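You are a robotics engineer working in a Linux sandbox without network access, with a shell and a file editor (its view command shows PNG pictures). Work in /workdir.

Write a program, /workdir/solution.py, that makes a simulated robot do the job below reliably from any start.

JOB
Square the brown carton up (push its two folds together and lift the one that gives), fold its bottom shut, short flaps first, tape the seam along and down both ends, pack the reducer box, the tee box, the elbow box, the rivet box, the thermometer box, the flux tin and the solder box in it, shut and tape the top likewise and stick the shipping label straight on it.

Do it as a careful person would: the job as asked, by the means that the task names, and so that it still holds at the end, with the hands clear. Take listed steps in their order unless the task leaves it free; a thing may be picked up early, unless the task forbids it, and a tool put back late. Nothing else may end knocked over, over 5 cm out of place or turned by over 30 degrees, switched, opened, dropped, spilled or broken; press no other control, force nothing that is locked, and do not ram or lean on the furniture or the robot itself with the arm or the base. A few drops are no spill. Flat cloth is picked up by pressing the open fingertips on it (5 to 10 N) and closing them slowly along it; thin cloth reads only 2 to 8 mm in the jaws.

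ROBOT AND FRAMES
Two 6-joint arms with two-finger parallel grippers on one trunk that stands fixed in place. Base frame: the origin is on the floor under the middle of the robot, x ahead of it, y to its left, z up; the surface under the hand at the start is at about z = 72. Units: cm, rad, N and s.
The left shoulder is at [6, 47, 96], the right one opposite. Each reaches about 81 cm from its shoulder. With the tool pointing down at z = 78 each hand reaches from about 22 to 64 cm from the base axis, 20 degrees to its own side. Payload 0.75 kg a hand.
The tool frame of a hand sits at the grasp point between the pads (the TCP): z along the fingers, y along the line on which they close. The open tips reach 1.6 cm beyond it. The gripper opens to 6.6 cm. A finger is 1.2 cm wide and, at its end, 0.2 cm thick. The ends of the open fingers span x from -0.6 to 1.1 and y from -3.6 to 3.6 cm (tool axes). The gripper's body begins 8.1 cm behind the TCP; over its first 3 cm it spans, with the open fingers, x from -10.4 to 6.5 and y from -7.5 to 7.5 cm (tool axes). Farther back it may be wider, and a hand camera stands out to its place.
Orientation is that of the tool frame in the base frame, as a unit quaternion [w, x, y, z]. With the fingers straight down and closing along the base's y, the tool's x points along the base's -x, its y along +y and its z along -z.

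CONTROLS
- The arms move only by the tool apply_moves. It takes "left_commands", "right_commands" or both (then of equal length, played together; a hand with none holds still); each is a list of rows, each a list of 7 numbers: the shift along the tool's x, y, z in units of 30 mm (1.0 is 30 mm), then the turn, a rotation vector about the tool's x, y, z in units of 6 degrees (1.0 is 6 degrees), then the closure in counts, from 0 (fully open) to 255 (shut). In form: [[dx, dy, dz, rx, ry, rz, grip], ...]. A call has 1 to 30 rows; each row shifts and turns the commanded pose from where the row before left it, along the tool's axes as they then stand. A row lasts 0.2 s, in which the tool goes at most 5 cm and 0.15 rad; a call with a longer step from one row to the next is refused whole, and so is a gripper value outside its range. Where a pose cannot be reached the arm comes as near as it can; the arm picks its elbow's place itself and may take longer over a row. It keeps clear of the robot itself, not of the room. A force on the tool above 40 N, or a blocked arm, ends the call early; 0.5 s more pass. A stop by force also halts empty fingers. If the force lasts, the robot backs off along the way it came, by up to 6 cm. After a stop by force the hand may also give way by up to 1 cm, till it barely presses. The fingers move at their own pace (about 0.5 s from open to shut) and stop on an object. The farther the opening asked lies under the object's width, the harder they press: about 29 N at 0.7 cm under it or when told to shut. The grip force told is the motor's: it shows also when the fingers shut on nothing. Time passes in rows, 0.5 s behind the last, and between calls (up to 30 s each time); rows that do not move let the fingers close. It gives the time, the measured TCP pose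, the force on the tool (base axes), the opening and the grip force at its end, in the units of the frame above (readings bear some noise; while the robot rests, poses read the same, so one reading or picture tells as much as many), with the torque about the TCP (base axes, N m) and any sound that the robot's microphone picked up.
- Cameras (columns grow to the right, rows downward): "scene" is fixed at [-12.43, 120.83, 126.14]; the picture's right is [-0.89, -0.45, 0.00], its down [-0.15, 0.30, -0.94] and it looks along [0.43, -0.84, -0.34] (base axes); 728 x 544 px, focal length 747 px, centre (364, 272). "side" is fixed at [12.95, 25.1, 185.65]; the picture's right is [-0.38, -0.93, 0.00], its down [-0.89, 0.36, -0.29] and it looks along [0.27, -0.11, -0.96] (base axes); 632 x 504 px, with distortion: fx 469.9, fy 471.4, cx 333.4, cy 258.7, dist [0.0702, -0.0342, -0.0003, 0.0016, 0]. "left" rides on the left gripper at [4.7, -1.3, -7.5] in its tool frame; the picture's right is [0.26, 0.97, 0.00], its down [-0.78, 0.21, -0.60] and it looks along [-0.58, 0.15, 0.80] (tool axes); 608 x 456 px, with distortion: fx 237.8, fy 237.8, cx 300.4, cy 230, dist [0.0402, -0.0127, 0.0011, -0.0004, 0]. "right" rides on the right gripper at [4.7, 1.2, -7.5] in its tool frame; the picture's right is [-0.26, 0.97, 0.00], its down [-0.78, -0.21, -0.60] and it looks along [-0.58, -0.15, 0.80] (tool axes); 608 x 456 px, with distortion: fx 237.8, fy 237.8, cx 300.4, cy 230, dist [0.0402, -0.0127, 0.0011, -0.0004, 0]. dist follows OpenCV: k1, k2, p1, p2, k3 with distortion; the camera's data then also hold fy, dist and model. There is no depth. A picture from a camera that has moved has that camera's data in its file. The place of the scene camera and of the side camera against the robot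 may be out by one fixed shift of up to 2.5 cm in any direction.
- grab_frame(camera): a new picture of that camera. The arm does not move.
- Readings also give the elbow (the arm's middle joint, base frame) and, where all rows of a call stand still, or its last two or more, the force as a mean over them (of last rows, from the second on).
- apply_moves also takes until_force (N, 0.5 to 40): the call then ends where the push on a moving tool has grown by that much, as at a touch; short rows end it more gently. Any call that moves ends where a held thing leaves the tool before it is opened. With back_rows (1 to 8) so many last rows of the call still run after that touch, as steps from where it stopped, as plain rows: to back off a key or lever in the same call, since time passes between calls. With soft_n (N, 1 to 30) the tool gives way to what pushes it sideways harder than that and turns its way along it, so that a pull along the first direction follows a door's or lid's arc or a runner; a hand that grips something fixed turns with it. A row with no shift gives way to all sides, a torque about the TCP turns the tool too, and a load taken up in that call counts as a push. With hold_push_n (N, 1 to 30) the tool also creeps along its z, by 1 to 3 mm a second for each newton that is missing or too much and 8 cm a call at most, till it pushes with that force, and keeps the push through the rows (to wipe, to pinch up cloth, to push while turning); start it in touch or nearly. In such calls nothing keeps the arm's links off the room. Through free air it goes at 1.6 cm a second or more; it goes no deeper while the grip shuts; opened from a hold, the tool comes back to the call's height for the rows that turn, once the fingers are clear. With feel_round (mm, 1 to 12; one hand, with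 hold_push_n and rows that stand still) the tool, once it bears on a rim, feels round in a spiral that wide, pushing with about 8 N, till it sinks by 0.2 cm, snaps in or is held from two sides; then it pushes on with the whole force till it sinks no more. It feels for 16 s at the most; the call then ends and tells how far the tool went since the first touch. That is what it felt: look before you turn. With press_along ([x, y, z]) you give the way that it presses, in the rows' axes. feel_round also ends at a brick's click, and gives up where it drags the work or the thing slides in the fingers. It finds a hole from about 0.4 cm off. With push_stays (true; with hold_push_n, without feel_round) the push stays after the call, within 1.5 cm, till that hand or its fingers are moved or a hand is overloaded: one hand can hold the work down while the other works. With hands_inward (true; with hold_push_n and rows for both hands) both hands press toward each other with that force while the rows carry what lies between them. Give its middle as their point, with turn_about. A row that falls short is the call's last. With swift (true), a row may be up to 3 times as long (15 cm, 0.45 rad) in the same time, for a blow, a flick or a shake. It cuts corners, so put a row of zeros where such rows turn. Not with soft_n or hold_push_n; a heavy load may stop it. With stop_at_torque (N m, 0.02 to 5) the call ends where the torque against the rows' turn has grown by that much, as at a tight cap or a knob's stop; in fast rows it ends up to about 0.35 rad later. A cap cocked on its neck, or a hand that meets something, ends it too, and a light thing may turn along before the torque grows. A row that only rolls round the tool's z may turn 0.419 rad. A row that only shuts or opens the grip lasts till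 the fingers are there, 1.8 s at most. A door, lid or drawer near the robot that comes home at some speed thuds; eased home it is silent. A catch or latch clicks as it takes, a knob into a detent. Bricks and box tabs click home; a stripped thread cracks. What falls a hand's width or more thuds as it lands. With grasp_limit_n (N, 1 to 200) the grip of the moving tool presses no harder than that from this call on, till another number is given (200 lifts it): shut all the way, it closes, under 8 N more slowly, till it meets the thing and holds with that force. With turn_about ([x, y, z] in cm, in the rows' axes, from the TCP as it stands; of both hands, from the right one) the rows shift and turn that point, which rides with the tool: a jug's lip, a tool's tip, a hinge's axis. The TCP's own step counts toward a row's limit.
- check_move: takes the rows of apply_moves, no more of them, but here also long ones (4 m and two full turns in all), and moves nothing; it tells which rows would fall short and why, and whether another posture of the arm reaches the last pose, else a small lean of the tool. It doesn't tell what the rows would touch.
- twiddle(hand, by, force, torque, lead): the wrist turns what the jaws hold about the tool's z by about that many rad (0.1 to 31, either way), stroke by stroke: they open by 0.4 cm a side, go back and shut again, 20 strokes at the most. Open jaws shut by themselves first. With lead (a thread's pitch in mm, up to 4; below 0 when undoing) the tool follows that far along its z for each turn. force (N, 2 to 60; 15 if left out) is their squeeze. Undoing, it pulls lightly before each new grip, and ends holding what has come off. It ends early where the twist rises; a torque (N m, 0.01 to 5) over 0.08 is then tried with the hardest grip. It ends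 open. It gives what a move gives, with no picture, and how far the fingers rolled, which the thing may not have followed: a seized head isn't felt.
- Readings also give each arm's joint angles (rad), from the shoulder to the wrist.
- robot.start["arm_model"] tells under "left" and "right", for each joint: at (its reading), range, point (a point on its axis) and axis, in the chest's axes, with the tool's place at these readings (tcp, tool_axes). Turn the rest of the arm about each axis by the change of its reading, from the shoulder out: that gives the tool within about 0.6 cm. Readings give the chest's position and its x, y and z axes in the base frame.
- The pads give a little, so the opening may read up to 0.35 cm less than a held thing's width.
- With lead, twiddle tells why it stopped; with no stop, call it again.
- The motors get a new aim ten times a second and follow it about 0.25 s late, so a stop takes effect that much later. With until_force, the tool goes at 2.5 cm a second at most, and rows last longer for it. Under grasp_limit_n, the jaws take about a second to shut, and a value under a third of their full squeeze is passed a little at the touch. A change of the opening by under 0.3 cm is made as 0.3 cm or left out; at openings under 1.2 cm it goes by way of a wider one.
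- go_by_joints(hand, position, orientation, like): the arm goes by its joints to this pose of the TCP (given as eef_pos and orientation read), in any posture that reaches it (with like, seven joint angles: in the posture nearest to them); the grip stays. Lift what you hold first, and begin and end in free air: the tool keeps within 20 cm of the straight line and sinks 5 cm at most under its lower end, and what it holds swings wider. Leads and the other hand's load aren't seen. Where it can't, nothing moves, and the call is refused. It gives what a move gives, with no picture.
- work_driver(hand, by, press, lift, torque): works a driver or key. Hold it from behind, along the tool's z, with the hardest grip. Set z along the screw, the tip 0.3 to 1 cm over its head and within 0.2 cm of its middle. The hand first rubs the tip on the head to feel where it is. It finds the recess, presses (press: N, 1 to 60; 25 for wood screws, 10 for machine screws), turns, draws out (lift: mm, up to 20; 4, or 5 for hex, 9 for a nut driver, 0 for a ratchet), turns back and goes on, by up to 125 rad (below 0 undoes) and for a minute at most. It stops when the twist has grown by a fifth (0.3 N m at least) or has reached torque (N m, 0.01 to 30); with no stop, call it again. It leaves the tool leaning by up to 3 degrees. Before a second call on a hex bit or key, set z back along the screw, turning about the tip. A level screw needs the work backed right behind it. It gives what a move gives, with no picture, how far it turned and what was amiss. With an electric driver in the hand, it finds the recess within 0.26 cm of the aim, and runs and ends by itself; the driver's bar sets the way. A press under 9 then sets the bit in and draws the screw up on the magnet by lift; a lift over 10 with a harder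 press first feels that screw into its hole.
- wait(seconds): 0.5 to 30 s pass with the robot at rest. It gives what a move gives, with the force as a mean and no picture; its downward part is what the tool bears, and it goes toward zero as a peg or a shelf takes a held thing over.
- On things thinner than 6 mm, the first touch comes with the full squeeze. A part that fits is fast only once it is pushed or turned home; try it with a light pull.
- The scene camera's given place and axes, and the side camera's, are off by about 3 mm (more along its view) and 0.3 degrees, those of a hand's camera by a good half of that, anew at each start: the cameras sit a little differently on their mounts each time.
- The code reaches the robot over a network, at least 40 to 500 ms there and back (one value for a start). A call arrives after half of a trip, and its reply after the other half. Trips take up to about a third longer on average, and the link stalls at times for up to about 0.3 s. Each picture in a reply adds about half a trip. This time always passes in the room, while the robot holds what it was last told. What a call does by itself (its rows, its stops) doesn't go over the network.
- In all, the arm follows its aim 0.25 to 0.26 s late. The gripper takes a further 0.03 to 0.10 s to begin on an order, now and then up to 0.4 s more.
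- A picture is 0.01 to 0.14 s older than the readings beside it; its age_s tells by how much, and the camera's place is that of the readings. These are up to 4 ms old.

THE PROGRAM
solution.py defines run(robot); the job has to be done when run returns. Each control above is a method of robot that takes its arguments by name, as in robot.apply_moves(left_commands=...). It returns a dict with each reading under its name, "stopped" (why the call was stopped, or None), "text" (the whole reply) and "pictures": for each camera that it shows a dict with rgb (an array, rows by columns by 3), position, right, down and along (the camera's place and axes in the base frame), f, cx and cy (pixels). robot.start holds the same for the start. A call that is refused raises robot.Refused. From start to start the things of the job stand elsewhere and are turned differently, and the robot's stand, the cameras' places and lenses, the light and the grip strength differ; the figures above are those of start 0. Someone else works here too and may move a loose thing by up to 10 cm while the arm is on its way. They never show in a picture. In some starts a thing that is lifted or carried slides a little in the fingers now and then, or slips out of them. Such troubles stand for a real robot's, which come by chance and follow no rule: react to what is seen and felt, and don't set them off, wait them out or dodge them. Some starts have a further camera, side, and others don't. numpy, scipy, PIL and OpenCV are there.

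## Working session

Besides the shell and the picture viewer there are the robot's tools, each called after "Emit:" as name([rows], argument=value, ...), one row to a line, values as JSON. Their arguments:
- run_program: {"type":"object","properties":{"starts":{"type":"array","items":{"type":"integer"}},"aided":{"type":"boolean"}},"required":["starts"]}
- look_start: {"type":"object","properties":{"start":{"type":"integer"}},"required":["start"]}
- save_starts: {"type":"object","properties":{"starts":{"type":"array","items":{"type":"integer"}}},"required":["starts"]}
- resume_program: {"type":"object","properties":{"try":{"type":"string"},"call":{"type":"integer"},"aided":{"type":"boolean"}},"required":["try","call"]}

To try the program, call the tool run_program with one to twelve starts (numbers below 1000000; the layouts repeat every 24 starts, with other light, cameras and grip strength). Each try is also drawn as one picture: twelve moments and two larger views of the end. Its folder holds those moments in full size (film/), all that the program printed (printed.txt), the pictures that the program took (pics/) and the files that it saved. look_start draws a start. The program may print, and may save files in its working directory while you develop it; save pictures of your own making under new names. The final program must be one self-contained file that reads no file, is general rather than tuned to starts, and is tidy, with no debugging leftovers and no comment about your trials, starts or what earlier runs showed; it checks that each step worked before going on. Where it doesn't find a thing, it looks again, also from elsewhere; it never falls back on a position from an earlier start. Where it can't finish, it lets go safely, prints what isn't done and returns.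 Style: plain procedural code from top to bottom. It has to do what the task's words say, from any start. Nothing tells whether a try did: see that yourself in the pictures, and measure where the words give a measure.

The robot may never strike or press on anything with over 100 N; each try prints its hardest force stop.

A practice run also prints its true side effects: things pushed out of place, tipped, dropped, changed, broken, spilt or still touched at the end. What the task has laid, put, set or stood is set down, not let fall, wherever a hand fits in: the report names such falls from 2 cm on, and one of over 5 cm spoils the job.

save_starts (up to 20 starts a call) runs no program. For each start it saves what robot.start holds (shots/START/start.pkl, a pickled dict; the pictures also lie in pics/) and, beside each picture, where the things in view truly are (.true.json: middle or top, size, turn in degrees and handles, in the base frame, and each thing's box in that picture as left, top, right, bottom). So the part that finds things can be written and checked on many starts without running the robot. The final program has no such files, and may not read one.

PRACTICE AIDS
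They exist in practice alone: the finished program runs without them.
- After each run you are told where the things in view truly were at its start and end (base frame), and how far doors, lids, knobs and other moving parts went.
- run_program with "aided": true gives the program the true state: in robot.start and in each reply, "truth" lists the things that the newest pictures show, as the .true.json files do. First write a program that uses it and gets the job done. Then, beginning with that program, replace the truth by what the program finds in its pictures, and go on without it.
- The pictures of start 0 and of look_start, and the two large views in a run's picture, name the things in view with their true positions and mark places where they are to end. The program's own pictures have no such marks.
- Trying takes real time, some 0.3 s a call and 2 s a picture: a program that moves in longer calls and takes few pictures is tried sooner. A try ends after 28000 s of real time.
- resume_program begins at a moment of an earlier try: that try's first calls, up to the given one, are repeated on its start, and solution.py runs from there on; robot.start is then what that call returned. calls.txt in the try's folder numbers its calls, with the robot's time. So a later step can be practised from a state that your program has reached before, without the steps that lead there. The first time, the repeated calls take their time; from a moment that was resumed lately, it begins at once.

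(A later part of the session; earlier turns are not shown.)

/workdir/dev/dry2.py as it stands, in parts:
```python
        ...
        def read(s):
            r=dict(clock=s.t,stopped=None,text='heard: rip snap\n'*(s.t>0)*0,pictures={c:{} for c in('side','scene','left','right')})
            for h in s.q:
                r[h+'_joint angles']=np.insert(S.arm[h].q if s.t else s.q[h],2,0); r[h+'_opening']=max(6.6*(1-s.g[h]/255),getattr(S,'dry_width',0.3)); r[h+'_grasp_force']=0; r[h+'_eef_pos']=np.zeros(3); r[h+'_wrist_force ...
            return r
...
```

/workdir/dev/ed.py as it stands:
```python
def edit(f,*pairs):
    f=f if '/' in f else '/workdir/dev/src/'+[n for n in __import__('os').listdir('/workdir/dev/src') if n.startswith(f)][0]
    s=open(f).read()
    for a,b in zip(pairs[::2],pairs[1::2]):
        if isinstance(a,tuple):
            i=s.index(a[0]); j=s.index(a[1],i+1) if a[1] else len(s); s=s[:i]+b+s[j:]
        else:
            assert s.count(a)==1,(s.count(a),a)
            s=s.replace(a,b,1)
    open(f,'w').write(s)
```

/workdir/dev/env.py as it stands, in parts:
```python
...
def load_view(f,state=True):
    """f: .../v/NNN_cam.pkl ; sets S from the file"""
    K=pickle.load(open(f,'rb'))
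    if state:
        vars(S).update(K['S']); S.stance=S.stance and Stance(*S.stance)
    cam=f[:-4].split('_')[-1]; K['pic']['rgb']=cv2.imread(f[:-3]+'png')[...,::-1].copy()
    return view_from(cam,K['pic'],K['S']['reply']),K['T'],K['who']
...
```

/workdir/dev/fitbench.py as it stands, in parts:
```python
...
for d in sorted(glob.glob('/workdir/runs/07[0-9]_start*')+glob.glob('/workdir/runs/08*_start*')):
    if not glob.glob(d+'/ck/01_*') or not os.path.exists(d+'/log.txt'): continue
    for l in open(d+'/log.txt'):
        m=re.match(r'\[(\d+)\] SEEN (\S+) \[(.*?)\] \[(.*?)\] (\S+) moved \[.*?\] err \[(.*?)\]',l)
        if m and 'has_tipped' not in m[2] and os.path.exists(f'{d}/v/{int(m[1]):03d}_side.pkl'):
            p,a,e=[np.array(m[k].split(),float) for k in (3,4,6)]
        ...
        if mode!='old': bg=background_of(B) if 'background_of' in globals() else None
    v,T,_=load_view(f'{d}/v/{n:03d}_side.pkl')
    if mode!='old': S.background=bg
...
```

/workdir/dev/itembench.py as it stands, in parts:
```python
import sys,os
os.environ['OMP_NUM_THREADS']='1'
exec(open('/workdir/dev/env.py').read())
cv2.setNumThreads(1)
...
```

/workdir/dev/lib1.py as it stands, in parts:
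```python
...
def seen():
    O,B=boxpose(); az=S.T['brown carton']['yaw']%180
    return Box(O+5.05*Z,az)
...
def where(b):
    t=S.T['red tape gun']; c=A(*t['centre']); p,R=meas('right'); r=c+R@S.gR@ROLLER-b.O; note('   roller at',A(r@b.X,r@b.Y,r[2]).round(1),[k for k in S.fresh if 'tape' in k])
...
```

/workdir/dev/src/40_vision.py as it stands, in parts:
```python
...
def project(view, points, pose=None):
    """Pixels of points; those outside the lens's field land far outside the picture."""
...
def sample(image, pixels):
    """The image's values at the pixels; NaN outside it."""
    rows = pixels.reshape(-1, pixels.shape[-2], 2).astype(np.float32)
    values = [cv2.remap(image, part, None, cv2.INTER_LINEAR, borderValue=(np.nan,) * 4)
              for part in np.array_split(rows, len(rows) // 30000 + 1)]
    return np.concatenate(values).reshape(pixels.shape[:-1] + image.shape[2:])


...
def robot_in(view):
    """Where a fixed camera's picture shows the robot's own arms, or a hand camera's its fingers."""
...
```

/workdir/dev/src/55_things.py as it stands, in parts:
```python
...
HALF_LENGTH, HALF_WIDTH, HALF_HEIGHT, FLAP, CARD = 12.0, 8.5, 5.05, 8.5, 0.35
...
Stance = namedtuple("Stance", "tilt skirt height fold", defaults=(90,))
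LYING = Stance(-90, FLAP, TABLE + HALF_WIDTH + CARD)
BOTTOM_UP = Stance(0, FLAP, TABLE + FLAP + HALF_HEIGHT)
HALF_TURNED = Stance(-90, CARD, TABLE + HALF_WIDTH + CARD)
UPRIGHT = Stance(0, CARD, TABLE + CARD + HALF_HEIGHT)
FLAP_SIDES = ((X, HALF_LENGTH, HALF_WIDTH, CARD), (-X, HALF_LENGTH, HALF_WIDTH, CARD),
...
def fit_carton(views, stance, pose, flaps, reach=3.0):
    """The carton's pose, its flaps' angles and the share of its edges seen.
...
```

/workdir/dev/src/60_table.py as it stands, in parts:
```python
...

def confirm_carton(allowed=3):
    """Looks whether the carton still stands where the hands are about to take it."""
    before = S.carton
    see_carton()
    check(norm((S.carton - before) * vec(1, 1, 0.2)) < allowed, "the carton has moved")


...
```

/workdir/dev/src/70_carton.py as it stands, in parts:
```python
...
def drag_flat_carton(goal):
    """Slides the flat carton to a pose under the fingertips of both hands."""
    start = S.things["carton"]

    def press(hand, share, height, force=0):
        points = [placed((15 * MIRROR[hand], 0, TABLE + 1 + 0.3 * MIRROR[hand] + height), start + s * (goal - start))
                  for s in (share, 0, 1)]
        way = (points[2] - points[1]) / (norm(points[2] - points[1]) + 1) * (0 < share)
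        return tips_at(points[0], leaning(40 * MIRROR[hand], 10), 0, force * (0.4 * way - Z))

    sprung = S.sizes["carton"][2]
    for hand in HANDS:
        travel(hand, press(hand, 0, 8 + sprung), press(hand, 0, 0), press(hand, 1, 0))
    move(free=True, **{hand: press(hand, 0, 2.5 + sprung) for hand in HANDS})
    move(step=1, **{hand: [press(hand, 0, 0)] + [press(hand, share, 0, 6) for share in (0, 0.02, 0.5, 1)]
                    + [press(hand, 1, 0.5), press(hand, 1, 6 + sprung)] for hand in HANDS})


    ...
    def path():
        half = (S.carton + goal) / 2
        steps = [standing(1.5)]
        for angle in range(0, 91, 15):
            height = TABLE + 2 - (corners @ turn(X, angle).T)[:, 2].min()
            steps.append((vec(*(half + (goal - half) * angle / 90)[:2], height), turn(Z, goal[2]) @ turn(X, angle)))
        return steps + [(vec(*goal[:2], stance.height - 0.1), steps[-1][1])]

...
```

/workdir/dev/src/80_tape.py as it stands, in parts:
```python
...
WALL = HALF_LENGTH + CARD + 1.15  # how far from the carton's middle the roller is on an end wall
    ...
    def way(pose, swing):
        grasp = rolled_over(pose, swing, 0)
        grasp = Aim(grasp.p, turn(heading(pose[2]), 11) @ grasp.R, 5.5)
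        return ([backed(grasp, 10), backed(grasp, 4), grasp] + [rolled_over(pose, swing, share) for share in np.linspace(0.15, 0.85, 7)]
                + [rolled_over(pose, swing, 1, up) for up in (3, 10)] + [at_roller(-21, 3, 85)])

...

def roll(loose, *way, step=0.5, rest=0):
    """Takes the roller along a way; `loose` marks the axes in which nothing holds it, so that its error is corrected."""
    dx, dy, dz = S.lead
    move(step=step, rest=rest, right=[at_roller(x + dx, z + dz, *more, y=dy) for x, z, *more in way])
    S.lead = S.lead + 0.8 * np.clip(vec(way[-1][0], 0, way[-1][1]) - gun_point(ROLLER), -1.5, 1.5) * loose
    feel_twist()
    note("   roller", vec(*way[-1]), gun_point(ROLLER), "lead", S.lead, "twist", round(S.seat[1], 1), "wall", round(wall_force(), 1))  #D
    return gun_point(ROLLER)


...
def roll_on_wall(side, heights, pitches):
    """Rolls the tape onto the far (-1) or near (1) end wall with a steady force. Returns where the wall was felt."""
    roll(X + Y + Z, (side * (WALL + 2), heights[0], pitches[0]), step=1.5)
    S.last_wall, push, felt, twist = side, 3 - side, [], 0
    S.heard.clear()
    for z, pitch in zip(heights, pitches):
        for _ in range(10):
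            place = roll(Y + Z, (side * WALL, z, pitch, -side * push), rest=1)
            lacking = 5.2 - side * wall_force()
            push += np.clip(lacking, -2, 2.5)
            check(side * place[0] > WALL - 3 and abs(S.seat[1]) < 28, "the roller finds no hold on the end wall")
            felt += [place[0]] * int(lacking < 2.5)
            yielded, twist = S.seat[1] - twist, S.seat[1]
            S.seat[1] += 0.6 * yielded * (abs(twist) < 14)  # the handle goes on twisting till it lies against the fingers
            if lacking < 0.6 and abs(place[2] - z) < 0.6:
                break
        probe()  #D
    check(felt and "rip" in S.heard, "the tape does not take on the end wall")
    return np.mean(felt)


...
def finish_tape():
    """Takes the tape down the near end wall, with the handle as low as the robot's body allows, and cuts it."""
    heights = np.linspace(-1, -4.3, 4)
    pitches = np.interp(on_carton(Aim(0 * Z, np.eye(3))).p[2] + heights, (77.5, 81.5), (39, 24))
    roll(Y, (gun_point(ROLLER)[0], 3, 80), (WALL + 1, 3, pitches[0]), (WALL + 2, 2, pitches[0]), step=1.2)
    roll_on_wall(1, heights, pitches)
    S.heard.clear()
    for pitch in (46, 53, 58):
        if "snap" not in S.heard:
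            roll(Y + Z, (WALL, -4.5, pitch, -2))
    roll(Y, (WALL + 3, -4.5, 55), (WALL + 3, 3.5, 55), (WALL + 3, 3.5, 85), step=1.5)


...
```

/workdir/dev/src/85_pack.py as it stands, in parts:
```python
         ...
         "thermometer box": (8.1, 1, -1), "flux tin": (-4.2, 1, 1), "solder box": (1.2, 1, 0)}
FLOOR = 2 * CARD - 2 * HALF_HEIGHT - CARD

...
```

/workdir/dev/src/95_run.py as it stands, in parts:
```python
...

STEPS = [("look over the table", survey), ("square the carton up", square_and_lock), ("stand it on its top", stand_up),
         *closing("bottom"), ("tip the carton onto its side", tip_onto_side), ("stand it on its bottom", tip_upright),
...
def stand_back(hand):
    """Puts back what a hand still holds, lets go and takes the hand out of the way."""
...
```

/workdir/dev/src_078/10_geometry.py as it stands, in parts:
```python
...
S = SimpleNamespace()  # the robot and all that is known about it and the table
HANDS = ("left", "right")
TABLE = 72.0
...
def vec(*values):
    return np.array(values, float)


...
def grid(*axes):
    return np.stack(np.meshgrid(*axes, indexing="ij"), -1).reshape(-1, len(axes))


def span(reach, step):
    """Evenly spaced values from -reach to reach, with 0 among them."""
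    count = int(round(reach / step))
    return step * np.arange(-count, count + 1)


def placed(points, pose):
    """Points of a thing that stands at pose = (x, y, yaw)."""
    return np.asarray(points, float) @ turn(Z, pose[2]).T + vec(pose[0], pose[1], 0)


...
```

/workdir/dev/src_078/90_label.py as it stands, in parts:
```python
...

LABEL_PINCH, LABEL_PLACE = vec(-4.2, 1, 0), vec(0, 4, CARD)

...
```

```bash
cd /workdir; cat dev/devtools.py | head -220; cat dev/env.py
```

```text
# ---- development only
import pickle,glob,os,time,sys
np.set_printoptions(precision=1,suppress=True,linewidth=200,legacy='1.25')
DEV=SimpleNamespace(n=0,move=0,clock=0,T={},fresh=[],first=0,pic=0,t0=time.process_time(),dry=False)
def note(*a):
    with open('log.txt','a') as f: print(' '.join(' '.join(map(str,a)).replace('[ ','[').replace('. ',' ').replace('.]',']').split()).replace('[ ','['),file=f)
class Spy:
    def __init__(s,r): s.r=r; s.start=r.start; s.Refused=r.Refused; s.take(r.start)
    def take(s,g):
        if g.get('truth'):
            DEV.fresh=[t['name'].replace('brown carton ','') for t in g['truth']]; DEV.T.update(zip(DEV.fresh,g['truth']))
    def __getattr__(s,k):
        def f(**a):
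            DEV.n+=1; g=getattr(s.r,k)(**a); s.take(g)
            if 'clock' in g: DEV.move,DEV.clock=DEV.n,g['clock']
            if k=='grab_frame' and not DEV.dry:
                c=a['camera']; DEV.pic+=1; os.makedirs('v',exist_ok=True); P=dict(g['pictures'][c]); cv2.imwrite(f'v/{DEV.n:03d}_{c}.png',P.pop('rgb')[...,::-1])
                pickle.dump(dict(pic=P,T={k:DEV.T[k] for k in DEV.fresh},S={**state_of(),'background':0},who=callers()),open(f'v/{DEV.n:03d}_{c}.pkl','wb'))
            return g
        return f
def state_of():
    d={k:v for k,v in vars(S).items() if k!='robot'}; d['reply']={k:v for k,v in S.reply.items() if k not in('pictures','truth','arm_model')}; d.pop('view',0)
    d['stance']=S.stance and tuple(S.stance); d['arm']={h:SimpleNamespace(**{**vars(a),'put_back':None}) for h,a in S.arm.items()}; return d
def callers():
    f=sys._getframe(); out=[]
    while f: out.append((f.f_code.co_name,f.f_lineno)); f=f.f_back
    skip=('go_by_joints','callers','f','report','play','audit','move','travel','settle','set_fingers','flip_wrist','look','overview','peek','roll','see_carton','confirm_carton','compare_carton','run','<module>','<listcomp>')
    names=[n for n,l in out]; out=[o for o in out[:names.index('run') if 'run' in names else None] if o[0] not in skip]
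    return f'{out[0][0]}:{out[0][1]}' if out else ''
def report(rows):
    s=f"[{DEV.n} {S.reply['clock']:.0f}] {callers()}"
    for h in rows:
        m,a=measured(h),aimed(h); s+=f" {h[0]} p{m.p} d{m.p-a.p} a{np.degrees(norm(rotvec_of(m.R@a.R.T))):.0f} F{np.round(S.reply[h+'_wrist_force'])} o{opening_of(h):.2f}"+(f" tz{100*m.R[:,2]@S.reply[h+'_wrist_torque']:.0f}" if len(S.arm[h].load)>1 else '')
    if S.reply['stopped']: s+=' STOP '+S.reply['stopped'][11:110]
    for l in S.reply['text'].split('\n'):
        if 'out of reach' in l: s+=' SHORT '+l[:5]+l[57:170]
        if 'heard' in l: s+=' '+l
    note(s)
def audit(rows):
    if not S.things: return
    n=max(map(len,rows.values())); P={h:[Aim(*tool_pose(h,rows[h][min(i,len(rows[h])-1)].q)) if h in rows else aimed(h) for i in range(n)] for h in HANDS}
    for h,v in rows.items():
        pts=hand_points(h,v[-1].opening); o=HANDS[h=='left']; Q=np.array([r.q for r in v])-joint_offsets(h,S.errors[h]); m=np.minimum(Q-LOWEST,HIGHEST-Q)
        if m.min()<0.02: note(f'   LIMIT {callers()} {h} joint {m.min(0).argmin()+1} {m.min():.2f}')
        if np.abs(Q[:,4]).min()<0.1 and len(Q)>1: note(f'   SINGULAR {callers()} {h} {np.abs(Q[:,4]).min():.2f}')
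        if Q[:,2].min()<0.3: note(f'   STRETCH {callers()} {h} {Q[:,2].min():.2f}')
        W=np.array([a.p-HAND_LENGTH*a.R[:,2] for a in P[h]]); w=gap_to_block(W,(-40,-65,0),(17,65,83))
        if w.min()<6: note(f'   BODY {callers()} {h}',W[w.argmin()],round(w.min(),1))
        G={k:room(pts,P[h],blocks_of([k])).min() for k in S.things if k!='carton'}; G['fixed']=room(pts,P[h],surroundings(S.things)[1:]).min()
        G['hand']=min(room(pts,[a],hand_blocks(o,b))[0] for a,b in zip(P[h],P[o]))
        for k,g in G.items():
            if g<0.3 and not(k=='fixed' and S.arm[h].load and g>-4.5) and not(k=='label feeder' and g>-0.2 and 'label' in callers()) and not(k=='tape board' and 'gun' in callers()) and not(k=='tape gun' and callers().startswith('take_gun')) and not(k in ITEMS and g<-1.2 and callers().startswith('pack')): note(f'   CLEAR {callers()} {h} {k} {g:.1f}')
def true_carton():
    T,F=DEV.T,DEV.fresh
    if 'brown carton' not in T: return None
    c=T['brown carton']; C=vec(*c['centre']); ex=heading(c['yaw']); O=None
    if 'back wall' in F and 'brown carton' in F: O=(C+vec(*T['back wall']['centre']))/2
    elif 'left wall' in F and 'right wall' in F: O=(vec(*T['left wall']['centre'])+vec(*T['right wall']['centre']))/2
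    elif 'left wall' in F: O=vec(*T['left wall']['centre'])+12.175*ex
    elif 'right wall' in F: O=vec(*T['right wall']['centre'])-12.175*ex
    return O,c['yaw']%180
def truth_line():
    return ' '.join(f"{k.replace(' flap','').replace('bottom','b').replace('top','t')}={DEV.T[k]['now']:.0f}" for k in sorted(DEV.fresh) if 'now' in DEV.T[k] and abs(DEV.T[k]['now'])>1.5 and k not in('back wall','right wall'))
def peek(*cams):
    for c in cams: S.robot.grab_frame(camera=c)
    if DEV.fresh: note(f'   [{DEV.n}] truth',true_carton(),truth_line())
def compare_carton(pose,angles,share):
    t=true_carton() if DEV.fresh else None
    note(f'   [{DEV.n}] SEEN {callers()}',pose,np.round(angles),f'{share:.2f} moved',pose-S.carton,*(('err',vec(*(pose-t[0])[:2],wrap(pose[2]-t[1],180)),'z',round(t[0][2],2),truth_line()) if t and t[0] is not None else ()))
def compare_things():
    s=f'   [{DEV.n}] THINGS'
    for k,p in S.things.items():
        t=DEV.T.get({'carton':'brown carton','tape gun':'red tape gun','label feeder':'shipping label'}.get(k,k))
        if t and (k=='carton' or DEV.n<30):
            c=vec(*t['centre'])+8.5*heading(t['yaw'])*(k=='carton'); s+=f" {k.split()[0]}{vec(*(p-c)[:2],wrap(p[2]-t['yaw']-90*(k=='label feeder'),180))}"
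    note(s,'missing',[k for k in ITEMS if k not in S.things])
def compare_grip(x):
    s=f'   [{DEV.n}] GRIP'
    if 'red tape gun' in DEV.fresh:
        t=DEV.T['red tape gun']; m=measured('right'); c=(vec(*t['centre'])-m.p)@m.R; d=(vec(*t['centre'])-t['handles'][0])@m.R
        s+=f" true centre {c} pivot {-np.degrees(np.arctan2(d[2],d[0])):.0f} twist {np.degrees(np.arctan2(d[1],d[0]))+10.9:.1f}"
    note(s,'seen centre',gun_in_hand(S.seat).p,'x',x,'seat',S.seat); true_roller(True)
def true_roller(have=False):
    if DEV.dry or not have or 'red tape gun' not in DEV.fresh: return
    t=DEV.T['red tape gun']; c=vec(*t['centre']); d=unit(c-t['handles'][0]); R=measured('right').R
    n=unit(np.cross(d,-R[:,1])); a=np.arctan2(1.8,9.3); w=np.cross(n,d); u=d*np.cos(a)-w*np.sin(a); v=np.cross(n,u); r=c+14.2*u-5.1*v
    T=true_carton()
    if T and T[0] is not None: note('   TRUE roller',(r-T[0]-5.05*Z)@turn(Z,T[1]),'model',gun_point(ROLLER))
def probe():
    if DEV.dry or not DEV.T: return
    S.robot.grab_frame(camera='right')
    if 'red tape gun' in DEV.fresh:
        t=DEV.T['red tape gun']; d=(vec(*t['centre'])-t['handles'][0])@measured('right').R
        note('   PROBE twist',round(np.degrees(np.arctan2(d[1],d[0]))+10.9,1),'felt',round(S.seat[1],1),'pivot',round(-np.degrees(np.arctan2(d[2],d[0])))); true_roller(True)
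def compare_gun(p):
    if 'red tape gun' in DEV.fresh: t=DEV.T['red tape gun']; note('   gun err',p-vec(*t['centre'][:2],t['yaw']))
def compare_item(k,p):
    if k in DEV.fresh: t=DEV.T[k]; note('   item err',k,vec(*(p[:2]-t['centre'][:2]),wrap(p[2]-t['yaw'],180)))
def compare_packed(k):
    if DEV.T and not DEV.dry:
        peek('left'); note('   PACKED',[(n.split()[0],in_carton(vec(*DEV.T[n]['centre'])),round(wrap(DEV.T[n]['yaw']-S.carton[2],180)),round(DEV.T[n].get('tilt',0))) for n in ITEMS if n in DEV.fresh and n not in S.things][-3:])
def true_label():
    if 'shipping label' in DEV.fresh:
        t=DEV.T['shipping label']; note('   LABEL',in_carton(vec(*t['centre'])),'yaw',round(wrap(t['yaw']+90-true_carton()[1],180),1),'tilt',t.get('tilt'))
def checkpoint(number,words):
    if number==0 and S.robot.start['clock']>0:
        r=S.robot.start
        for f in sorted(glob.glob('/workdir/runs/*/ck/*.pkl'),key=os.path.getmtime)[::-1]:
            if f.endswith(f"_{r['clock']:.1f}.pkl"):
                K=pickle.load(open(f,'rb'))
                if np.abs(np.subtract(K['S']['reply']['left_eef_pos'],r['left_eef_pos'])).max()<0.5:
                    vars(S).update(K['S']); S.stance=S.stance and Stance(*S.stance); DEV.first,DEV.n,DEV.T=K['number'],K['move'],K['T']; DEV.move,DEV.clock=DEV.n,r['clock']
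                    DEV.first=[w for w,_ in STEPS].index(K['words']) if K['words']!='end' else K['number']; note('RESUMED',f); break
        else: raise SystemExit('no checkpoint')
    if number<DEV.first: return False
    note(f'CHECKPOINT {number} {words} call {DEV.move} cpu {time.process_time()-DEV.t0:.0f}')
    if not DEV.dry:
        os.makedirs('ck',exist_ok=True); pickle.dump(dict(S=state_of(),number=number,words=words,move=DEV.move,T=DEV.T),open(f'ck/{number:02d}_{DEV.move}_{DEV.clock:.1f}.pkl','wb'))
    return number<STOP_AT
# offline environment: all source parts + helpers
import glob,pickle,time,sys
for _f in sorted(glob.glob('/workdir/dev/src/*.py')): exec(compile(open(_f).read(),_f,'exec'))
np.set_printoptions(precision=2,suppress=True,linewidth=170)
def note(*a): print(*a)
def noerr(): S.errors={c:np.zeros(12 if c in HANDS else 6) for c in('left','right','side','scene')}
def mont(ims,cols,w=None,path='/tmp/m.png'):
    w=w or ims[0].shape[1]; h=int(w*ims[0].shape[0]/ims[0].shape[1])
    W=np.zeros((h*((len(ims)+cols-1)//cols),w*cols,3),np.uint8)
    for i,im in enumerate(ims):
        if im.ndim==2: im=np.dstack([im]*3)
        W[(i//cols)*h:(i//cols+1)*h,(i%cols)*w:(i%cols+1)*w]=cv2.resize(im,(w,h),interpolation=cv2.INTER_AREA if w<im.shape[1] else cv2.INTER_CUBIC)
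    cv2.imwrite(path,W[...,::-1])
def dots(view,P,col=(255,0,255),im=None,s=1):
    if im is None: im=cv2.resize(view.picture['rgb'],None,fx=s,fy=s,interpolation=cv2.INTER_CUBIC)
    for u in (project(view,np.asarray(P))+0.5)*s-0.5: cv2.circle(im,tuple(np.int32(u*16)),14,col,-1,cv2.LINE_AA,4)
    return im
def survey_views(s):
    L=pickle.load(open(f'/workdir/runs/064_start{s}/survey.pkl','rb')); T={}; V=[]
    r0=pickle.load(open(f'/workdir/shots/{s}/start.pkl','rb'))
    for c,p,r in L:
        T.update({t['name']:t for t in r['truth']}); rep={}
        if c in HANDS:
            Rc,tc=view_from(c,r0['pictures'][c],r0).told; R=np.column_stack([p['right'],p['down'],p['along']])@Rc.T
            rep={c+'_joint angles':np.insert(postures(c,p['position']-R@tc,R)[0],2,0)}
        V.append(view_from(c,p,rep))
    return V,T
import json
def loadpic(f):
    c=json.load(open(f[:-3]+'json')); c['rgb']=cv2.imread(f)[...,::-1].copy(); return c
def cropat(v,im,P,w=120,h=100,s=1):
    u=(project(v,np.asarray(P,float))*s).astype(int); im=cv2.copyMakeBorder(im,h*s,h*s,w*s,w*s,0); u=np.clip(u,0,np.array(im.shape[1::-1])-[2*w*s,2*h*s]); return im[u[1]:u[1]+2*h*s,u[0]:u[0]+2*w*s].copy()
def carton_dots(v,stance,pose,angles,s=2):
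    F=carton_faces(stance,angles); eye=(v.t-vec(*pose[:2],0))@turn(Z,pose[2]); return dots(v,edges_at(in_sight(rims(F),F,eye),pose)[0],s=s)
def load_view(f,state=True):
    """f: .../v/NNN_cam.pkl ; sets S from the file"""
    K=pickle.load(open(f,'rb'))
    if state:
        vars(S).update(K['S']); S.stance=S.stance and Stance(*S.stance)
    cam=f[:-4].split('_')[-1]; K['pic']['rgb']=cv2.imread(f[:-3]+'png')[...,::-1].copy()
    return view_from(cam,K['pic'],K['S']['reply']),K['T'],K['who']
def load_survey(d):
    """state after the survey, with the newer fields; returns its views and the truth"""
    K=pickle.load(open(glob.glob(d+'/ck/01_*')[0],'rb')); vars(S).update(K['S']); S.stance=None
    fs=[f for f in sorted(glob.glob(d+'/v/*.pkl')) if pickle.load(open(f,'rb'))['who'].startswith('survey')]
    V=[load_view(f,False)[0] for f in fs]; th=[S.things[k] for k in FLAT_THINGS]; S.board={}
    for c in {v.camera for v in V}: S.board[c]=table_colours([v for v in V if v.camera==c],th)[1]
    S.sizes={**{k:v[1:] for k,v in ITEMS.items()},**{k:v+(0,) for k,v in FLAT_THINGS.items()}}
    return V,K['T']
def background_of(B):
    v=B[-1]; return fine_slopes(v)*(1-silhouette(v,placed(CORNERS*vec(22,15,1)+(TABLE+1)*Z,S.things['carton'])))
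S.background=0
```

```bash
cd /workdir/dev; cp -r src src_079; cat > /tmp/e1.py <<'EOF'
exec(open('ed.py').read())
edit('55', 'UPRIGHT = Stance(0, CARD, TABLE + CARD + HALF_HEIGHT)', 'UPRIGHT = Stance(0, CARD / 2, TABLE + CARD / 2 + HALF_HEIGHT)')
edit('85', 'FLOOR = 2 * CARD - 2 * HALF_HEIGHT - CARD', 'FLOOR = 1.5 * CARD - 2 * HALF_HEIGHT')
edit('90', 'vec(0, 4, CARD)', 'vec(0, 4, 1.5 * CARD)')
edit('95', '''        for hand in HANDS:
            stand_back(hand)''', '''        for hand in reversed(HANDS):
            stand_back(hand)''')
edit('80', 'def roll(loose, *way, step=0.5, rest=0):', 'def roll(loose, *way, step=0.5, rest=0, y=0):',
 '*more, y=dy)', '*more, y=y + dy)', 'vec(way[-1][0], 0, way[-1][1])', 'vec(way[-1][0], y, way[-1][1])',
 '''    roll(X + Y + Z, (side * (WALL + 2), heights[0], pitches[0]), step=1.5)
''', '''    aside = 0.2 - 0.7 * side  # the wall's push swings the roller sideways by as much
    roll(X + Y + Z, (side * (WALL + 2), heights[0], pitches[0]), step=1.5, y=aside)
''', '-side * push), rest=1)', '-side * push), rest=1, y=aside)',
 'roll(Y + Z, (WALL, -4.5, pitch, -2))', 'roll(Y + Z, (WALL, -4.5, pitch, -2), y=-0.5)')
edit('60', '''def confirm_carton(''', '''def top_of(view, stance, pose):
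    """How the carton looks from above: "open" and dark within, "taped" with a stripe along it, or "plain"."""
    middle = stance.height + (HALF_WIDTH if stance.tilt else HALF_HEIGHT + FLAP * (stance == UPRIGHT))
    points = grid(span(8, 0.5), span(5, 0.25) + FLAP / 2 * (stance == HALF_TURNED), [middle]).reshape(33, 41, 3)
    image = np.where(robot_in(view)[..., None], np.float32("nan"), np.dstack([view.light, view.warmth]))
    lines = np.ma.median(np.ma.masked_invalid(sample(image, project(view, placed(points, pose)))), 0)
    dark, stripe = S.wood[view.camera][0] - np.ma.median(lines[:, 0]), np.ptp(lines, 0).sum()
    note("   top", tuple(stance)[:2], pose, "dark %.2f stripe %.2f" % (dark, stripe))  #D
    return "open" if dark > 0.12 else "taped" if stripe > 0.13 else "plain"


def confirm_carton(''')
EOF
python3 /tmp/e1.py
cat > stancebench.py <<'EOF'
import sys,os,re
os.environ['OMP_NUM_THREADS']='1'
exec(open('/workdir/dev/env.py').read())
OUT=[]
def note(*a): OUT.append(a[-1])
rng=np.random.default_rng(0)
for d in sorted(glob.glob('/workdir/runs/0[78][0-9]_start*'))[int(sys.argv[1])::2]:
    if not os.path.exists(d+'/log.txt') or not glob.glob(d+'/ck/01_*'): continue
    cp=''; seen=set(); BG=pickle.load(open(glob.glob(d+'/ck/01_*')[0],'rb'))['S']['background']
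    for l in open(d+'/log.txt'):
        m=re.match(r'CHECKPOINT \d+ (.*) call',l)
        if m: cp=m[1]
        m=re.match(r'\[(\d+)\] SEEN (\S+) \[(.*?)\] \[(.*?)\] (\S+) moved \[.*?\] err \[(.*?)\] z (\S+)',l)
        if m and cp.startswith(('stand it','tip the')) and os.path.exists(f'{d}/v/{int(m[1]):03d}_side.pkl') and d>'/workdir/runs/071':
            p,a,e=[np.array(m[k].split(),float) for k in (3,4,6)]; z=round(float(m[7])); first=cp.endswith('top')
            if (z,first) in seen or abs(e[0])>5 or m[2].startswith('push_round:1459'): continue
            seen.add((z,first))
            v,T,_=load_view(f'{d}/v/{int(m[1]):03d}_side.pkl'); S.background=BG; true=p-e; place=true+rng.uniform(-1,1,3)*(5,3,8)
            C=[(LYING,[55,0,0,0]),(BOTTOM_UP,((40,68),0,0,0))] if first else [(BOTTOM_UP,[90]*4),(HALF_TURNED,[0]*4),(UPRIGHT,[0]*4)]
            s=f"{d[-11:]} {m[1]} {'first' if first else 'turn'} z{z}"
            for st,fl in C:
                pose,an,sh=fit_carton([v],st,place,fl,9); k=top_of(v,st,pose); s+=f" | {sh:.2f} {k} {OUT[-1].replace('dark','d').replace('stripe','s')} dx{(pose-true)[0]:.0f}"
            print(s,flush=True)
EOF
(python3 stancebench.py 0 > /tmp/s0.txt 2>&1 &  python3 stancebench.py 1 > /tmp/s1.txt 2>&1; wait); cat /tmp/s0.txt /tmp/s1.txt | sort -k3,4
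```

```text
                          ~~~~~~~~~~~~~~~~~~~~~~~~~~~~~~~~~~~~~~~~~~~~~~~~~~~~~~~^^^^^^^^^^^^^^
                          ~~~~~~~~~~~~~~~~~~~~~~~~~~~~~~~~~~~~~~~~~~~~~~~~~~~~~~~^^^^^^^^^^^^^^
KeyError: 'background'
KeyError: 'background'
    cp=''; seen=set(); BG=pickle.load(open(glob.glob(d+'/ck/01_*')[0],'rb'))['S']['background']
    cp=''; seen=set(); BG=pickle.load(open(glob.glob(d+'/ck/01_*')[0],'rb'))['S']['background']
  File "/workdir/dev/stancebench.py", line 9, in <module>
  File "/workdir/dev/stancebench.py", line 9, in <module>
Traceback (most recent call last):
Traceback (most recent call last):
```

Emit:
save_starts(starts=[100001,200002,300007,400013,500017,654321,777777,999983])

```text
shots/100001: start.pkl, pics/000_scene.true.json, pics/000_right.true.json, pics/000_left.true.json, pics/000_side.true.json
shots/200002: start.pkl, pics/000_scene.true.json, pics/000_right.true.json, pics/000_left.true.json, pics/000_side.true.json
shots/300007: start.pkl, pics/000_scene.true.json, pics/000_right.true.json, pics/000_left.true.json, pics/000_side.true.json
shots/400013: start.pkl, pics/000_scene.true.json, pics/000_right.true.json, pics/000_left.true.json, pics/000_side.true.json
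shots/500017: start.pkl, pics/000_scene.true.json, pics/000_right.true.json, pics/000_left.true.json, pics/000_side.true.json
shots/654321: start.pkl, pics/000_scene.true.json, pics/000_right.true.json, pics/000_left.true.json, pics/000_side.true.json
shots/777777: start.pkl, pics/000_scene.true.json, pics/000_right.true.json, pics/000_left.true.json, pics/000_side.true.json
shots/999983: start.pkl, pics/000_scene.true.json, pics/000_right.true.json, pics/000_left.true.json, pics/000_side.true.json
```

```bash
cd /workdir/dev; sed -i "s/\['S'\]\['background'\]/['S'].get('background',0)/" stancebench.py; (python3 stancebench.py 0 > /tmp/s0.txt 2>&1 &  python3 stancebench.py 1 > /tmp/s1.txt 2>&1; wait); cat /tmp/s0.txt /tmp/s1.txt | sort -k3,4
```

```text
/071_start2 82 first z81 | 0.74 plain d -0.04 s 0.09 dx0 | 0.42 plain d -0.04 s 0.08 dx2
/071_start8 59 first z81 | 0.86 plain d -0.04 s 0.09 dx0 | 0.40 plain d -0.04 s 0.08 dx1
/072_start2 138 first z81 | 0.61 plain d -0.04 s 0.08 dx0 | 0.42 plain d -0.03 s 0.08 dx2
/072_start5 152 first z81 | 0.88 plain d -0.04 s 0.08 dx0 | 0.39 plain d -0.04 s 0.08 dx-1
/078_start7 110 first z81 | 0.84 plain d -0.00 s 0.09 dx0 | 0.39 plain d -0.00 s 0.08 dx2
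071_start16 88 first z81 | 0.88 plain d -0.04 s 0.08 dx-0 | 0.40 plain d -0.04 s 0.06 dx1
071_start23 78 first z81 | 0.69 plain d 0.01 s 0.09 dx0 | 0.41 plain d 0.00 s 0.07 dx1
072_start11 174 first z81 | 1.00 plain d -0.01 s 0.07 dx1 | 0.39 plain d -0.01 s 0.07 dx5
072_start16 133 first z81 | 0.84 plain d -0.04 s 0.08 dx-0 | 0.43 plain d -0.04 s 0.06 dx-0
078_start11 61 first z81 | 1.04 plain d -0.01 s 0.08 dx1 | 0.34 plain d -0.01 s 0.08 dx-3
078_start16 58 first z81 | 0.88 plain d -0.04 s 0.08 dx0 | 0.39 plain d -0.04 s 0.06 dx1
078_start20 57 first z81 | 0.87 plain d -0.03 s 0.08 dx-0 | 0.35 plain d -0.03 s 0.08 dx0
079_start27 59 first z81 | 0.80 plain d 0.00 s 0.10 dx-0 | 0.29 plain d 0.00 s 0.10 dx1
079_start31 55 first z81 | 0.73 plain d 0.00 s 0.08 dx-0 | 0.33 plain d -0.00 s 0.08 dx0
079_start35 57 first z81 | 1.01 plain d -0.01 s 0.07 dx-0 | 0.39 plain d -0.01 s 0.07 dx4
079_start40 64 first z81 | 0.91 plain d -0.04 s 0.09 dx-0 | 0.39 plain d -0.04 s 0.07 dx-0
/071_start2 88 first z86 | 0.31 open d 0.33 s 1.28 dx-7 | 0.66 open d 0.40 s 0.32 dx1
/071_start8 65 first z86 | 0.41 open d 0.37 s 0.18 dx-4 | 0.69 open d 0.41 s 0.33 dx1
/072_start2 144 first z86 | 0.31 open d 0.34 s 1.30 dx-6 | 0.60 open d 0.39 s 0.29 dx1
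/072_start5 158 first z86 | 0.41 open d 0.48 s 0.55 dx5 | 0.75 open d 0.48 s 0.66 dx0
/078_start7 116 first z86 | 0.46 open d 0.42 s 0.35 dx-7 | 0.71 open d 0.39 s 0.44 dx0
071_start16 94 first z86 | 0.42 open d 0.27 s 0.54 dx-6 | 0.53 open d 0.35 s 0.51 dx0
071_start23 84 first z86 | 0.36 open d 0.42 s 0.55 dx-0 | 0.61 open d 0.44 s 0.58 dx1
072_start11 180 first z86 | 0.66 open d 0.59 s 0.86 dx-5 | 0.82 open d 0.37 s 0.65 dx0
072_start16 139 first z86 | 0.41 open d 0.27 s 0.56 dx-6 | 0.53 open d 0.37 s 0.46 dx1
078_start11 67 first z86 | 0.67 open d 0.61 s 0.84 dx-4 | 0.83 open d 0.38 s 0.57 dx0
078_start16 64 first z86 | 0.28 open d 0.43 s 0.39 dx-0 | 0.55 open d 0.35 s 0.55 dx0
078_start20 63 first z86 | 0.31 open d 0.41 s 0.35 dx5 | 0.57 open d 0.41 s 0.43 dx-0
079_start27 65 first z86 | 0.30 open d 0.45 s 0.39 dx5 | 0.58 open d 0.45 s 0.37 dx0
079_start31 61 first z86 | 0.36 open d 0.63 s 0.95 dx-1 | 0.55 open d 0.62 s 0.95 dx-0
079_start35 63 first z86 | 0.36 open d 0.50 s 0.91 dx1 | 0.56 open d 0.60 s 0.92 dx-0
079_start40 70 first z86 | 0.31 open d 0.40 s 0.51 dx-0 | 0.57 open d 0.42 s 0.49 dx-0
/078_start7 280 turn z77 | 0.59 open d 0.27 s 0.65 dx0 | 0.60 open d 0.26 s 0.64 dx4 | 0.68 open d 0.27 s 0.65 dx0
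078_start16 209 turn z77 | 0.34 open d 0.38 s 0.65 dx3 | 0.41 open d 0.17 s 0.66 dx5 | 0.43 open d 0.18 s 0.68 dx0
078_start20 204 turn z77 | 0.48 open d 0.22 s 0.63 dx-0 | 0.53 open d 0.21 s 0.63 dx5 | 0.60 open d 0.22 s 0.63 dx-0
079_start27 218 turn z77 | 0.52 open d 0.25 s 0.73 dx0 | 0.49 open d 0.25 s 0.74 dx5 | 0.67 open d 0.25 s 0.72 dx0
079_start31 283 turn z77 | 0.41 open d 0.73 s 0.95 dx-0 | 0.45 open d 0.73 s 0.96 dx3 | 0.42 open d 0.72 s 0.94 dx-0
079_start35 209 turn z77 | 0.52 open d 0.43 s 1.07 dx0 | 0.59 open d 0.42 s 1.00 dx5 | 0.59 open d 0.43 s 1.06 dx0
079_start40 227 turn z77 | 0.45 open d 0.21 s 0.65 dx-0 | 0.46 open d 0.19 s 0.62 dx5 | 0.56 open d 0.20 s 0.65 dx-0
/078_start7 271 turn z81 | 0.62 plain d -0.03 s 0.09 dx-5 | 1.03 plain d -0.03 s 0.09 dx0 | 0.50 plain d -0.03 s 0.09 dx-4
078_start16 200 turn z81 | 0.61 plain d -0.07 s 0.07 dx-4 | 0.87 plain d -0.07 s 0.07 dx-0 | 0.50 plain d -0.07 s 0.07 dx-4
078_start20 195 turn z81 | 0.57 plain d -0.07 s 0.08 dx-5 | 0.79 plain d -0.07 s 0.08 dx-0 | 0.53 plain d -0.07 s 0.08 dx-5
079_start27 209 turn z81 | 0.46 plain d -0.04 s 0.10 dx-5 | 0.79 plain d -0.04 s 0.10 dx-0 | 0.44 plain d -0.04 s 0.10 dx-4
079_start31 261 turn z81 | 0.65 plain d -0.03 s 0.08 dx-4 | 0.73 plain d -0.03 s 0.08 dx0 | 0.51 plain d -0.03 s 0.08 dx-4
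079_start40 218 turn z81 | 0.63 plain d -0.07 s 0.08 dx-5 | 0.98 plain d -0.07 s 0.08 dx-0 | 0.51 plain d -0.07 s 0.08 dx-5
/078_start7 246 turn z86 | 0.72 taped d -0.04 s 0.20 dx1 | 0.69 taped d -0.04 s 0.20 dx3 | 0.59 taped d -0.04 s 0.20 dx1
078_start11 193 turn z86 | 0.77 taped d -0.06 s 0.20 dx0 | 0.78 taped d -0.06 s 0.20 dx2 | 0.50 taped d -0.06 s 0.20 dx0
078_start16 193 turn z86 | 0.67 taped d -0.08 s 0.15 dx-0 | 0.64 taped d -0.08 s 0.15 dx3 | 0.57 taped d -0.08 s 0.14 dx-0
078_start20 188 turn z86 | 0.66 taped d -0.03 s 0.55 dx-0 | 0.73 taped d -0.02 s 0.54 dx2 | 0.56 taped d -0.03 s 0.55 dx-0
079_start27 199 turn z86 | 0.51 taped d 0.01 s 0.70 dx0 | 0.61 taped d 0.03 s 0.70 dx5 | 0.52 taped d 0.01 s 0.70 dx0
079_start31 251 turn z86 | 0.63 taped d -0.08 s 0.59 dx-0 | 0.68 taped d -0.07 s 0.60 dx4 | 0.58 taped d -0.07 s 0.59 dx0
079_start35 199 turn z86 | 0.65 taped d -0.02 s 0.24 dx0 | 0.66 taped d -0.02 s 0.23 dx4 | 0.47 taped d -0.02 s 0.24 dx-0
079_start40 208 turn z86 | 0.68 taped d -0.07 s 0.29 dx-0 | 0.65 taped d -0.06 s 0.29 dx5 | 0.57 taped d -0.07 s 0.29 dx-0
```

```bash
cd /workdir/dev; cat > /tmp/prof.py <<'EOF'
import sys,os,re
os.environ['OMP_NUM_THREADS']='1'
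exec(open('/workdir/dev/env.py').read())
import matplotlib; matplotlib.use('Agg'); import matplotlib.pyplot as plt
fig,ax=plt.subplots(2,3,figsize=(13,6))
for l in open('/tmp/s0.txt').readlines()+open('/tmp/s1.txt').readlines():
    w=l.split()
    if w[2]!='turn': continue
    d='/workdir/runs/'+w[0].strip('/'); n=int(w[1]); z=int(w[3][1:])
    m=[re.match(r'\[(\d+)\] SEEN (\S+) \[(.*?)\] \[(.*?)\] (\S+) moved \[.*?\] err \[(.*?)\] z (\S+)',x) for x in open(d+'/log.txt') if x.startswith(f'[{n}] SEEN')][0]
    p,a,e=[np.array(m[k].split(),float) for k in (3,4,6)]; true=p-e
    v,T,_=load_view(f'{d}/v/{n:03d}_side.pkl')
    ys=span(8,0.25); G=grid(span(8,0.5),ys+4.25*(z==81),[90.3]).reshape(33,-1,3)
    k={77:0,81:1,86:2}[z]
    for j,im in enumerate((v.light,v.warmth)):
        ax[j,k].plot(ys,np.nanmedian(sample(np.where(robot_in(v),np.float32('nan'),im),project(v,placed(G,true))),0)-S.wood['side'][j],label=w[0][-7:])
for a in ax.ravel(): a.grid()
ax[0,2].legend(fontsize=6); plt.tight_layout(); plt.savefig('/tmp/m.png',dpi=75)
EOF
python3 /tmp/prof.py 2>&1 | tail -3
```

```text
    import matplotlib; matplotlib.use('Agg'); import matplotlib.pyplot as plt
    ^^^^^^^^^^^^^^^^^
ModuleNotFoundError: No module named 'matplotlib'
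```

View /tmp/m.png

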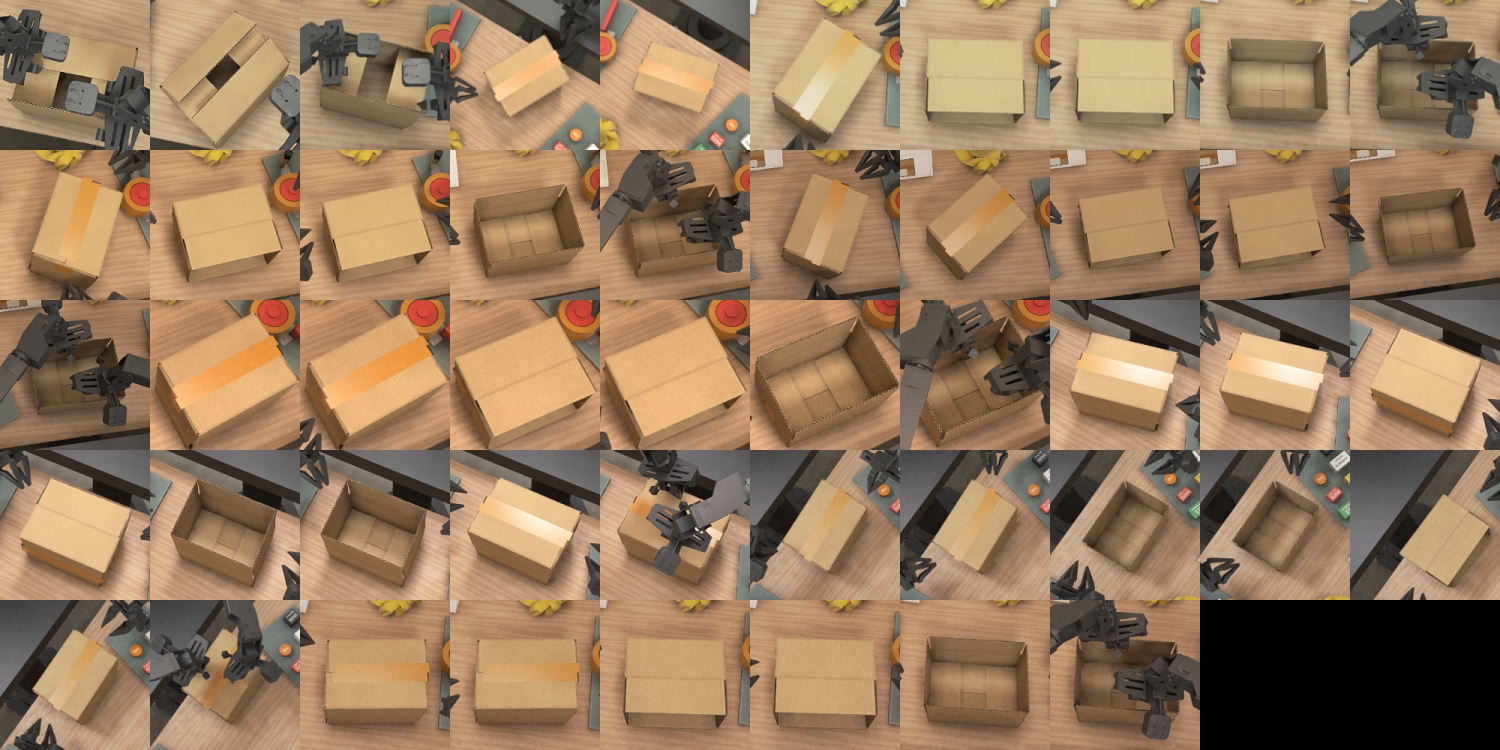

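```bash
cd /workdir/dev; cat > /tmp/prof.py <<'EOF'
import sys,os,re
os.environ['OMP_NUM_THREADS']='1'
exec(open('/workdir/dev/env.py').read())
for l in sorted(open('/tmp/s0.txt').readlines()+open('/tmp/s1.txt').readlines(),key=lambda l:l.split()[2:4]):
    w=l.split()
    if w[2]=='first' and w[0]<'078': continue
    d='/workdir/runs/'+w[0].strip('/'); n=int(w[1]); z=int(w[3][1:])
    m=[re.match(r'\[(\d+)\] SEEN (\S+) \[(.*?)\] \[(.*?)\] (\S+) moved \[.*?\] err \[(.*?)\] z (\S+)',x) for x in open(d+'/log.txt') if x.startswith(f'[{n}] SEEN')][0]
    p,a,e=[np.array(m[k].split(),float) for k in (3,4,6)]; true=p-e
    v,T,_=load_view(f'{d}/v/{n:03d}_side.pkl'); s=''
    for wide in (5,6.5):
        G=grid(span(9,0.5),span(wide,0.5)+4.25*(z==81 and w[2]=='turn'),[90.3])
        C=sample(np.where(robot_in(v)[...,None],np.float32('nan'),cv2.GaussianBlur(np.dstack([v.light,v.warmth]),(0,0),1.5)),project(v,placed(G,true)))
        lo,mid,hi=np.nanpercentile(C,(10,50,90),0); s+=' | dark %.2f mean %.2f spread %.2f+%.2f'%(S.wood['side'][0]-mid[0],S.wood['side'][0]-np.nanmean(C[:,0]),*(hi-lo))
    print(*w[:4],s)
EOF
python3 /tmp/prof.py 2>&1 | tail -40
```

```text
078_start16 58 first z81  | dark -0.04 mean -0.03 spread 0.03+0.01 | dark -0.04 mean -0.03 spread 0.03+0.01
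079_start31 55 first z81  | dark 0.00 mean 0.00 spread 0.03+0.01 | dark 0.00 mean 0.00 spread 0.03+0.01
079_start40 64 first z81  | dark -0.04 mean -0.04 spread 0.03+0.02 | dark -0.04 mean -0.04 spread 0.03+0.02
078_start11 61 first z81  | dark -0.01 mean -0.01 spread 0.03+0.02 | dark -0.01 mean -0.00 spread 0.04+0.02
078_start20 57 first z81  | dark -0.03 mean -0.03 spread 0.03+0.01 | dark -0.03 mean -0.03 spread 0.04+0.01
079_start27 59 first z81  | dark 0.00 mean 0.01 spread 0.04+0.02 | dark 0.00 mean 0.01 spread 0.05+0.02
079_start35 57 first z81  | dark -0.01 mean -0.01 spread 0.03+0.02 | dark -0.01 mean -0.00 spread 0.03+0.02
078_start16 64 first z86  | dark 0.30 mean 0.31 spread 0.61+0.06 | dark 0.29 mean 0.31 spread 0.58+0.06
079_start31 61 first z86  | dark 0.57 mean 0.58 spread 0.96+0.21 | dark 0.58 mean 0.58 spread 0.95+0.20
079_start40 70 first z86  | dark 0.40 mean 0.35 spread 0.60+0.07 | dark 0.39 mean 0.35 spread 0.57+0.07
078_start11 67 first z86  | dark 0.40 mean 0.40 spread 0.66+0.10 | dark 0.39 mean 0.44 spread 0.79+0.14
078_start20 63 first z86  | dark 0.40 mean 0.40 spread 0.89+0.22 | dark 0.38 mean 0.39 spread 0.86+0.21
079_start27 65 first z86  | dark 0.46 mean 0.50 spread 1.00+0.24 | dark 0.45 mean 0.50 spread 0.98+0.25
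079_start35 63 first z86  | dark 0.55 mean 0.57 spread 0.93+0.22 | dark 0.55 mean 0.58 spread 0.91+0.23
078_start16 209 turn z77  | dark 0.20 mean 0.26 spread 0.52+0.06 | dark 0.24 mean 0.28 spread 0.49+0.08
/078_start7 280 turn z77  | dark 0.31 mean 0.35 spread 0.58+0.09 | dark 0.34 mean 0.37 spread 0.54+0.09
079_start31 283 turn z77  | dark 0.74 mean 0.69 spread 0.68+0.16 | dark 0.70 mean 0.66 spread 0.67+0.16
079_start40 227 turn z77  | dark 0.24 mean 0.27 spread 0.47+0.05 | dark 0.28 mean 0.28 spread 0.44+0.07
078_start20 204 turn z77  | dark 0.29 mean 0.32 spread 0.70+0.08 | dark 0.32 mean 0.33 spread 0.61+0.09
079_start27 218 turn z77  | dark 0.34 mean 0.41 spread 0.77+0.22 | dark 0.36 mean 0.42 spread 0.75+0.22
079_start35 209 turn z77  | dark 0.49 mean 0.56 spread 0.67+0.12 | dark 0.50 mean 0.55 spread 0.77+0.18
078_start16 200 turn z81  | dark -0.07 mean -0.06 spread 0.02+0.01 | dark -0.07 mean -0.06 spread 0.02+0.01
/078_start7 271 turn z81  | dark -0.03 mean -0.03 spread 0.03+0.02 | dark -0.03 mean -0.03 spread 0.03+0.02
079_start31 261 turn z81  | dark -0.03 mean -0.03 spread 0.03+0.01 | dark -0.03 mean -0.03 spread 0.03+0.02
079_start40 218 turn z81  | dark -0.07 mean -0.07 spread 0.03+0.02 | dark -0.07 mean -0.07 spread 0.03+0.02
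078_start20 195 turn z81  | dark -0.07 mean -0.07 spread 0.03+0.02 | dark -0.07 mean -0.07 spread 0.03+0.02
079_start27 209 turn z81  | dark -0.03 mean -0.03 spread 0.04+0.02 | dark -0.03 mean -0.04 spread 0.05+0.02
078_start16 193 turn z86  | dark -0.07 mean -0.08 spread 0.20+0.38 | dark -0.06 mean -0.08 spread 0.17+0.31
/078_start7 246 turn z86  | dark -0.03 mean -0.05 spread 0.19+0.31 | dark -0.03 mean -0.04 spread 0.16+0.24
079_start31 251 turn z86  | dark -0.06 mean -0.10 spread 0.26+0.34 | dark -0.05 mean -0.08 spread 0.25+0.32
079_start40 208 turn z86  | dark -0.05 mean -0.05 spread 0.11+0.24 | dark -0.05 mean -0.05 spread 0.09+0.21
078_start11 193 turn z86  | dark -0.06 mean -0.06 spread 0.10+0.14 | dark -0.06 mean -0.06 spread 0.09+0.13
078_start20 188 turn z86  | dark -0.04 mean -0.01 spread 0.20+0.47 | dark -0.04 mean -0.02 spread 0.18+0.45
079_start27 199 turn z86  | dark 0.01 mean 0.04 spread 0.25+0.58 | dark 0.01 mean 0.03 spread 0.24+0.56
079_start35 199 turn z86  | dark -0.02 mean -0.02 spread 0.11+0.26 | dark -0.02 mean -0.02 spread 0.09+0.23
```

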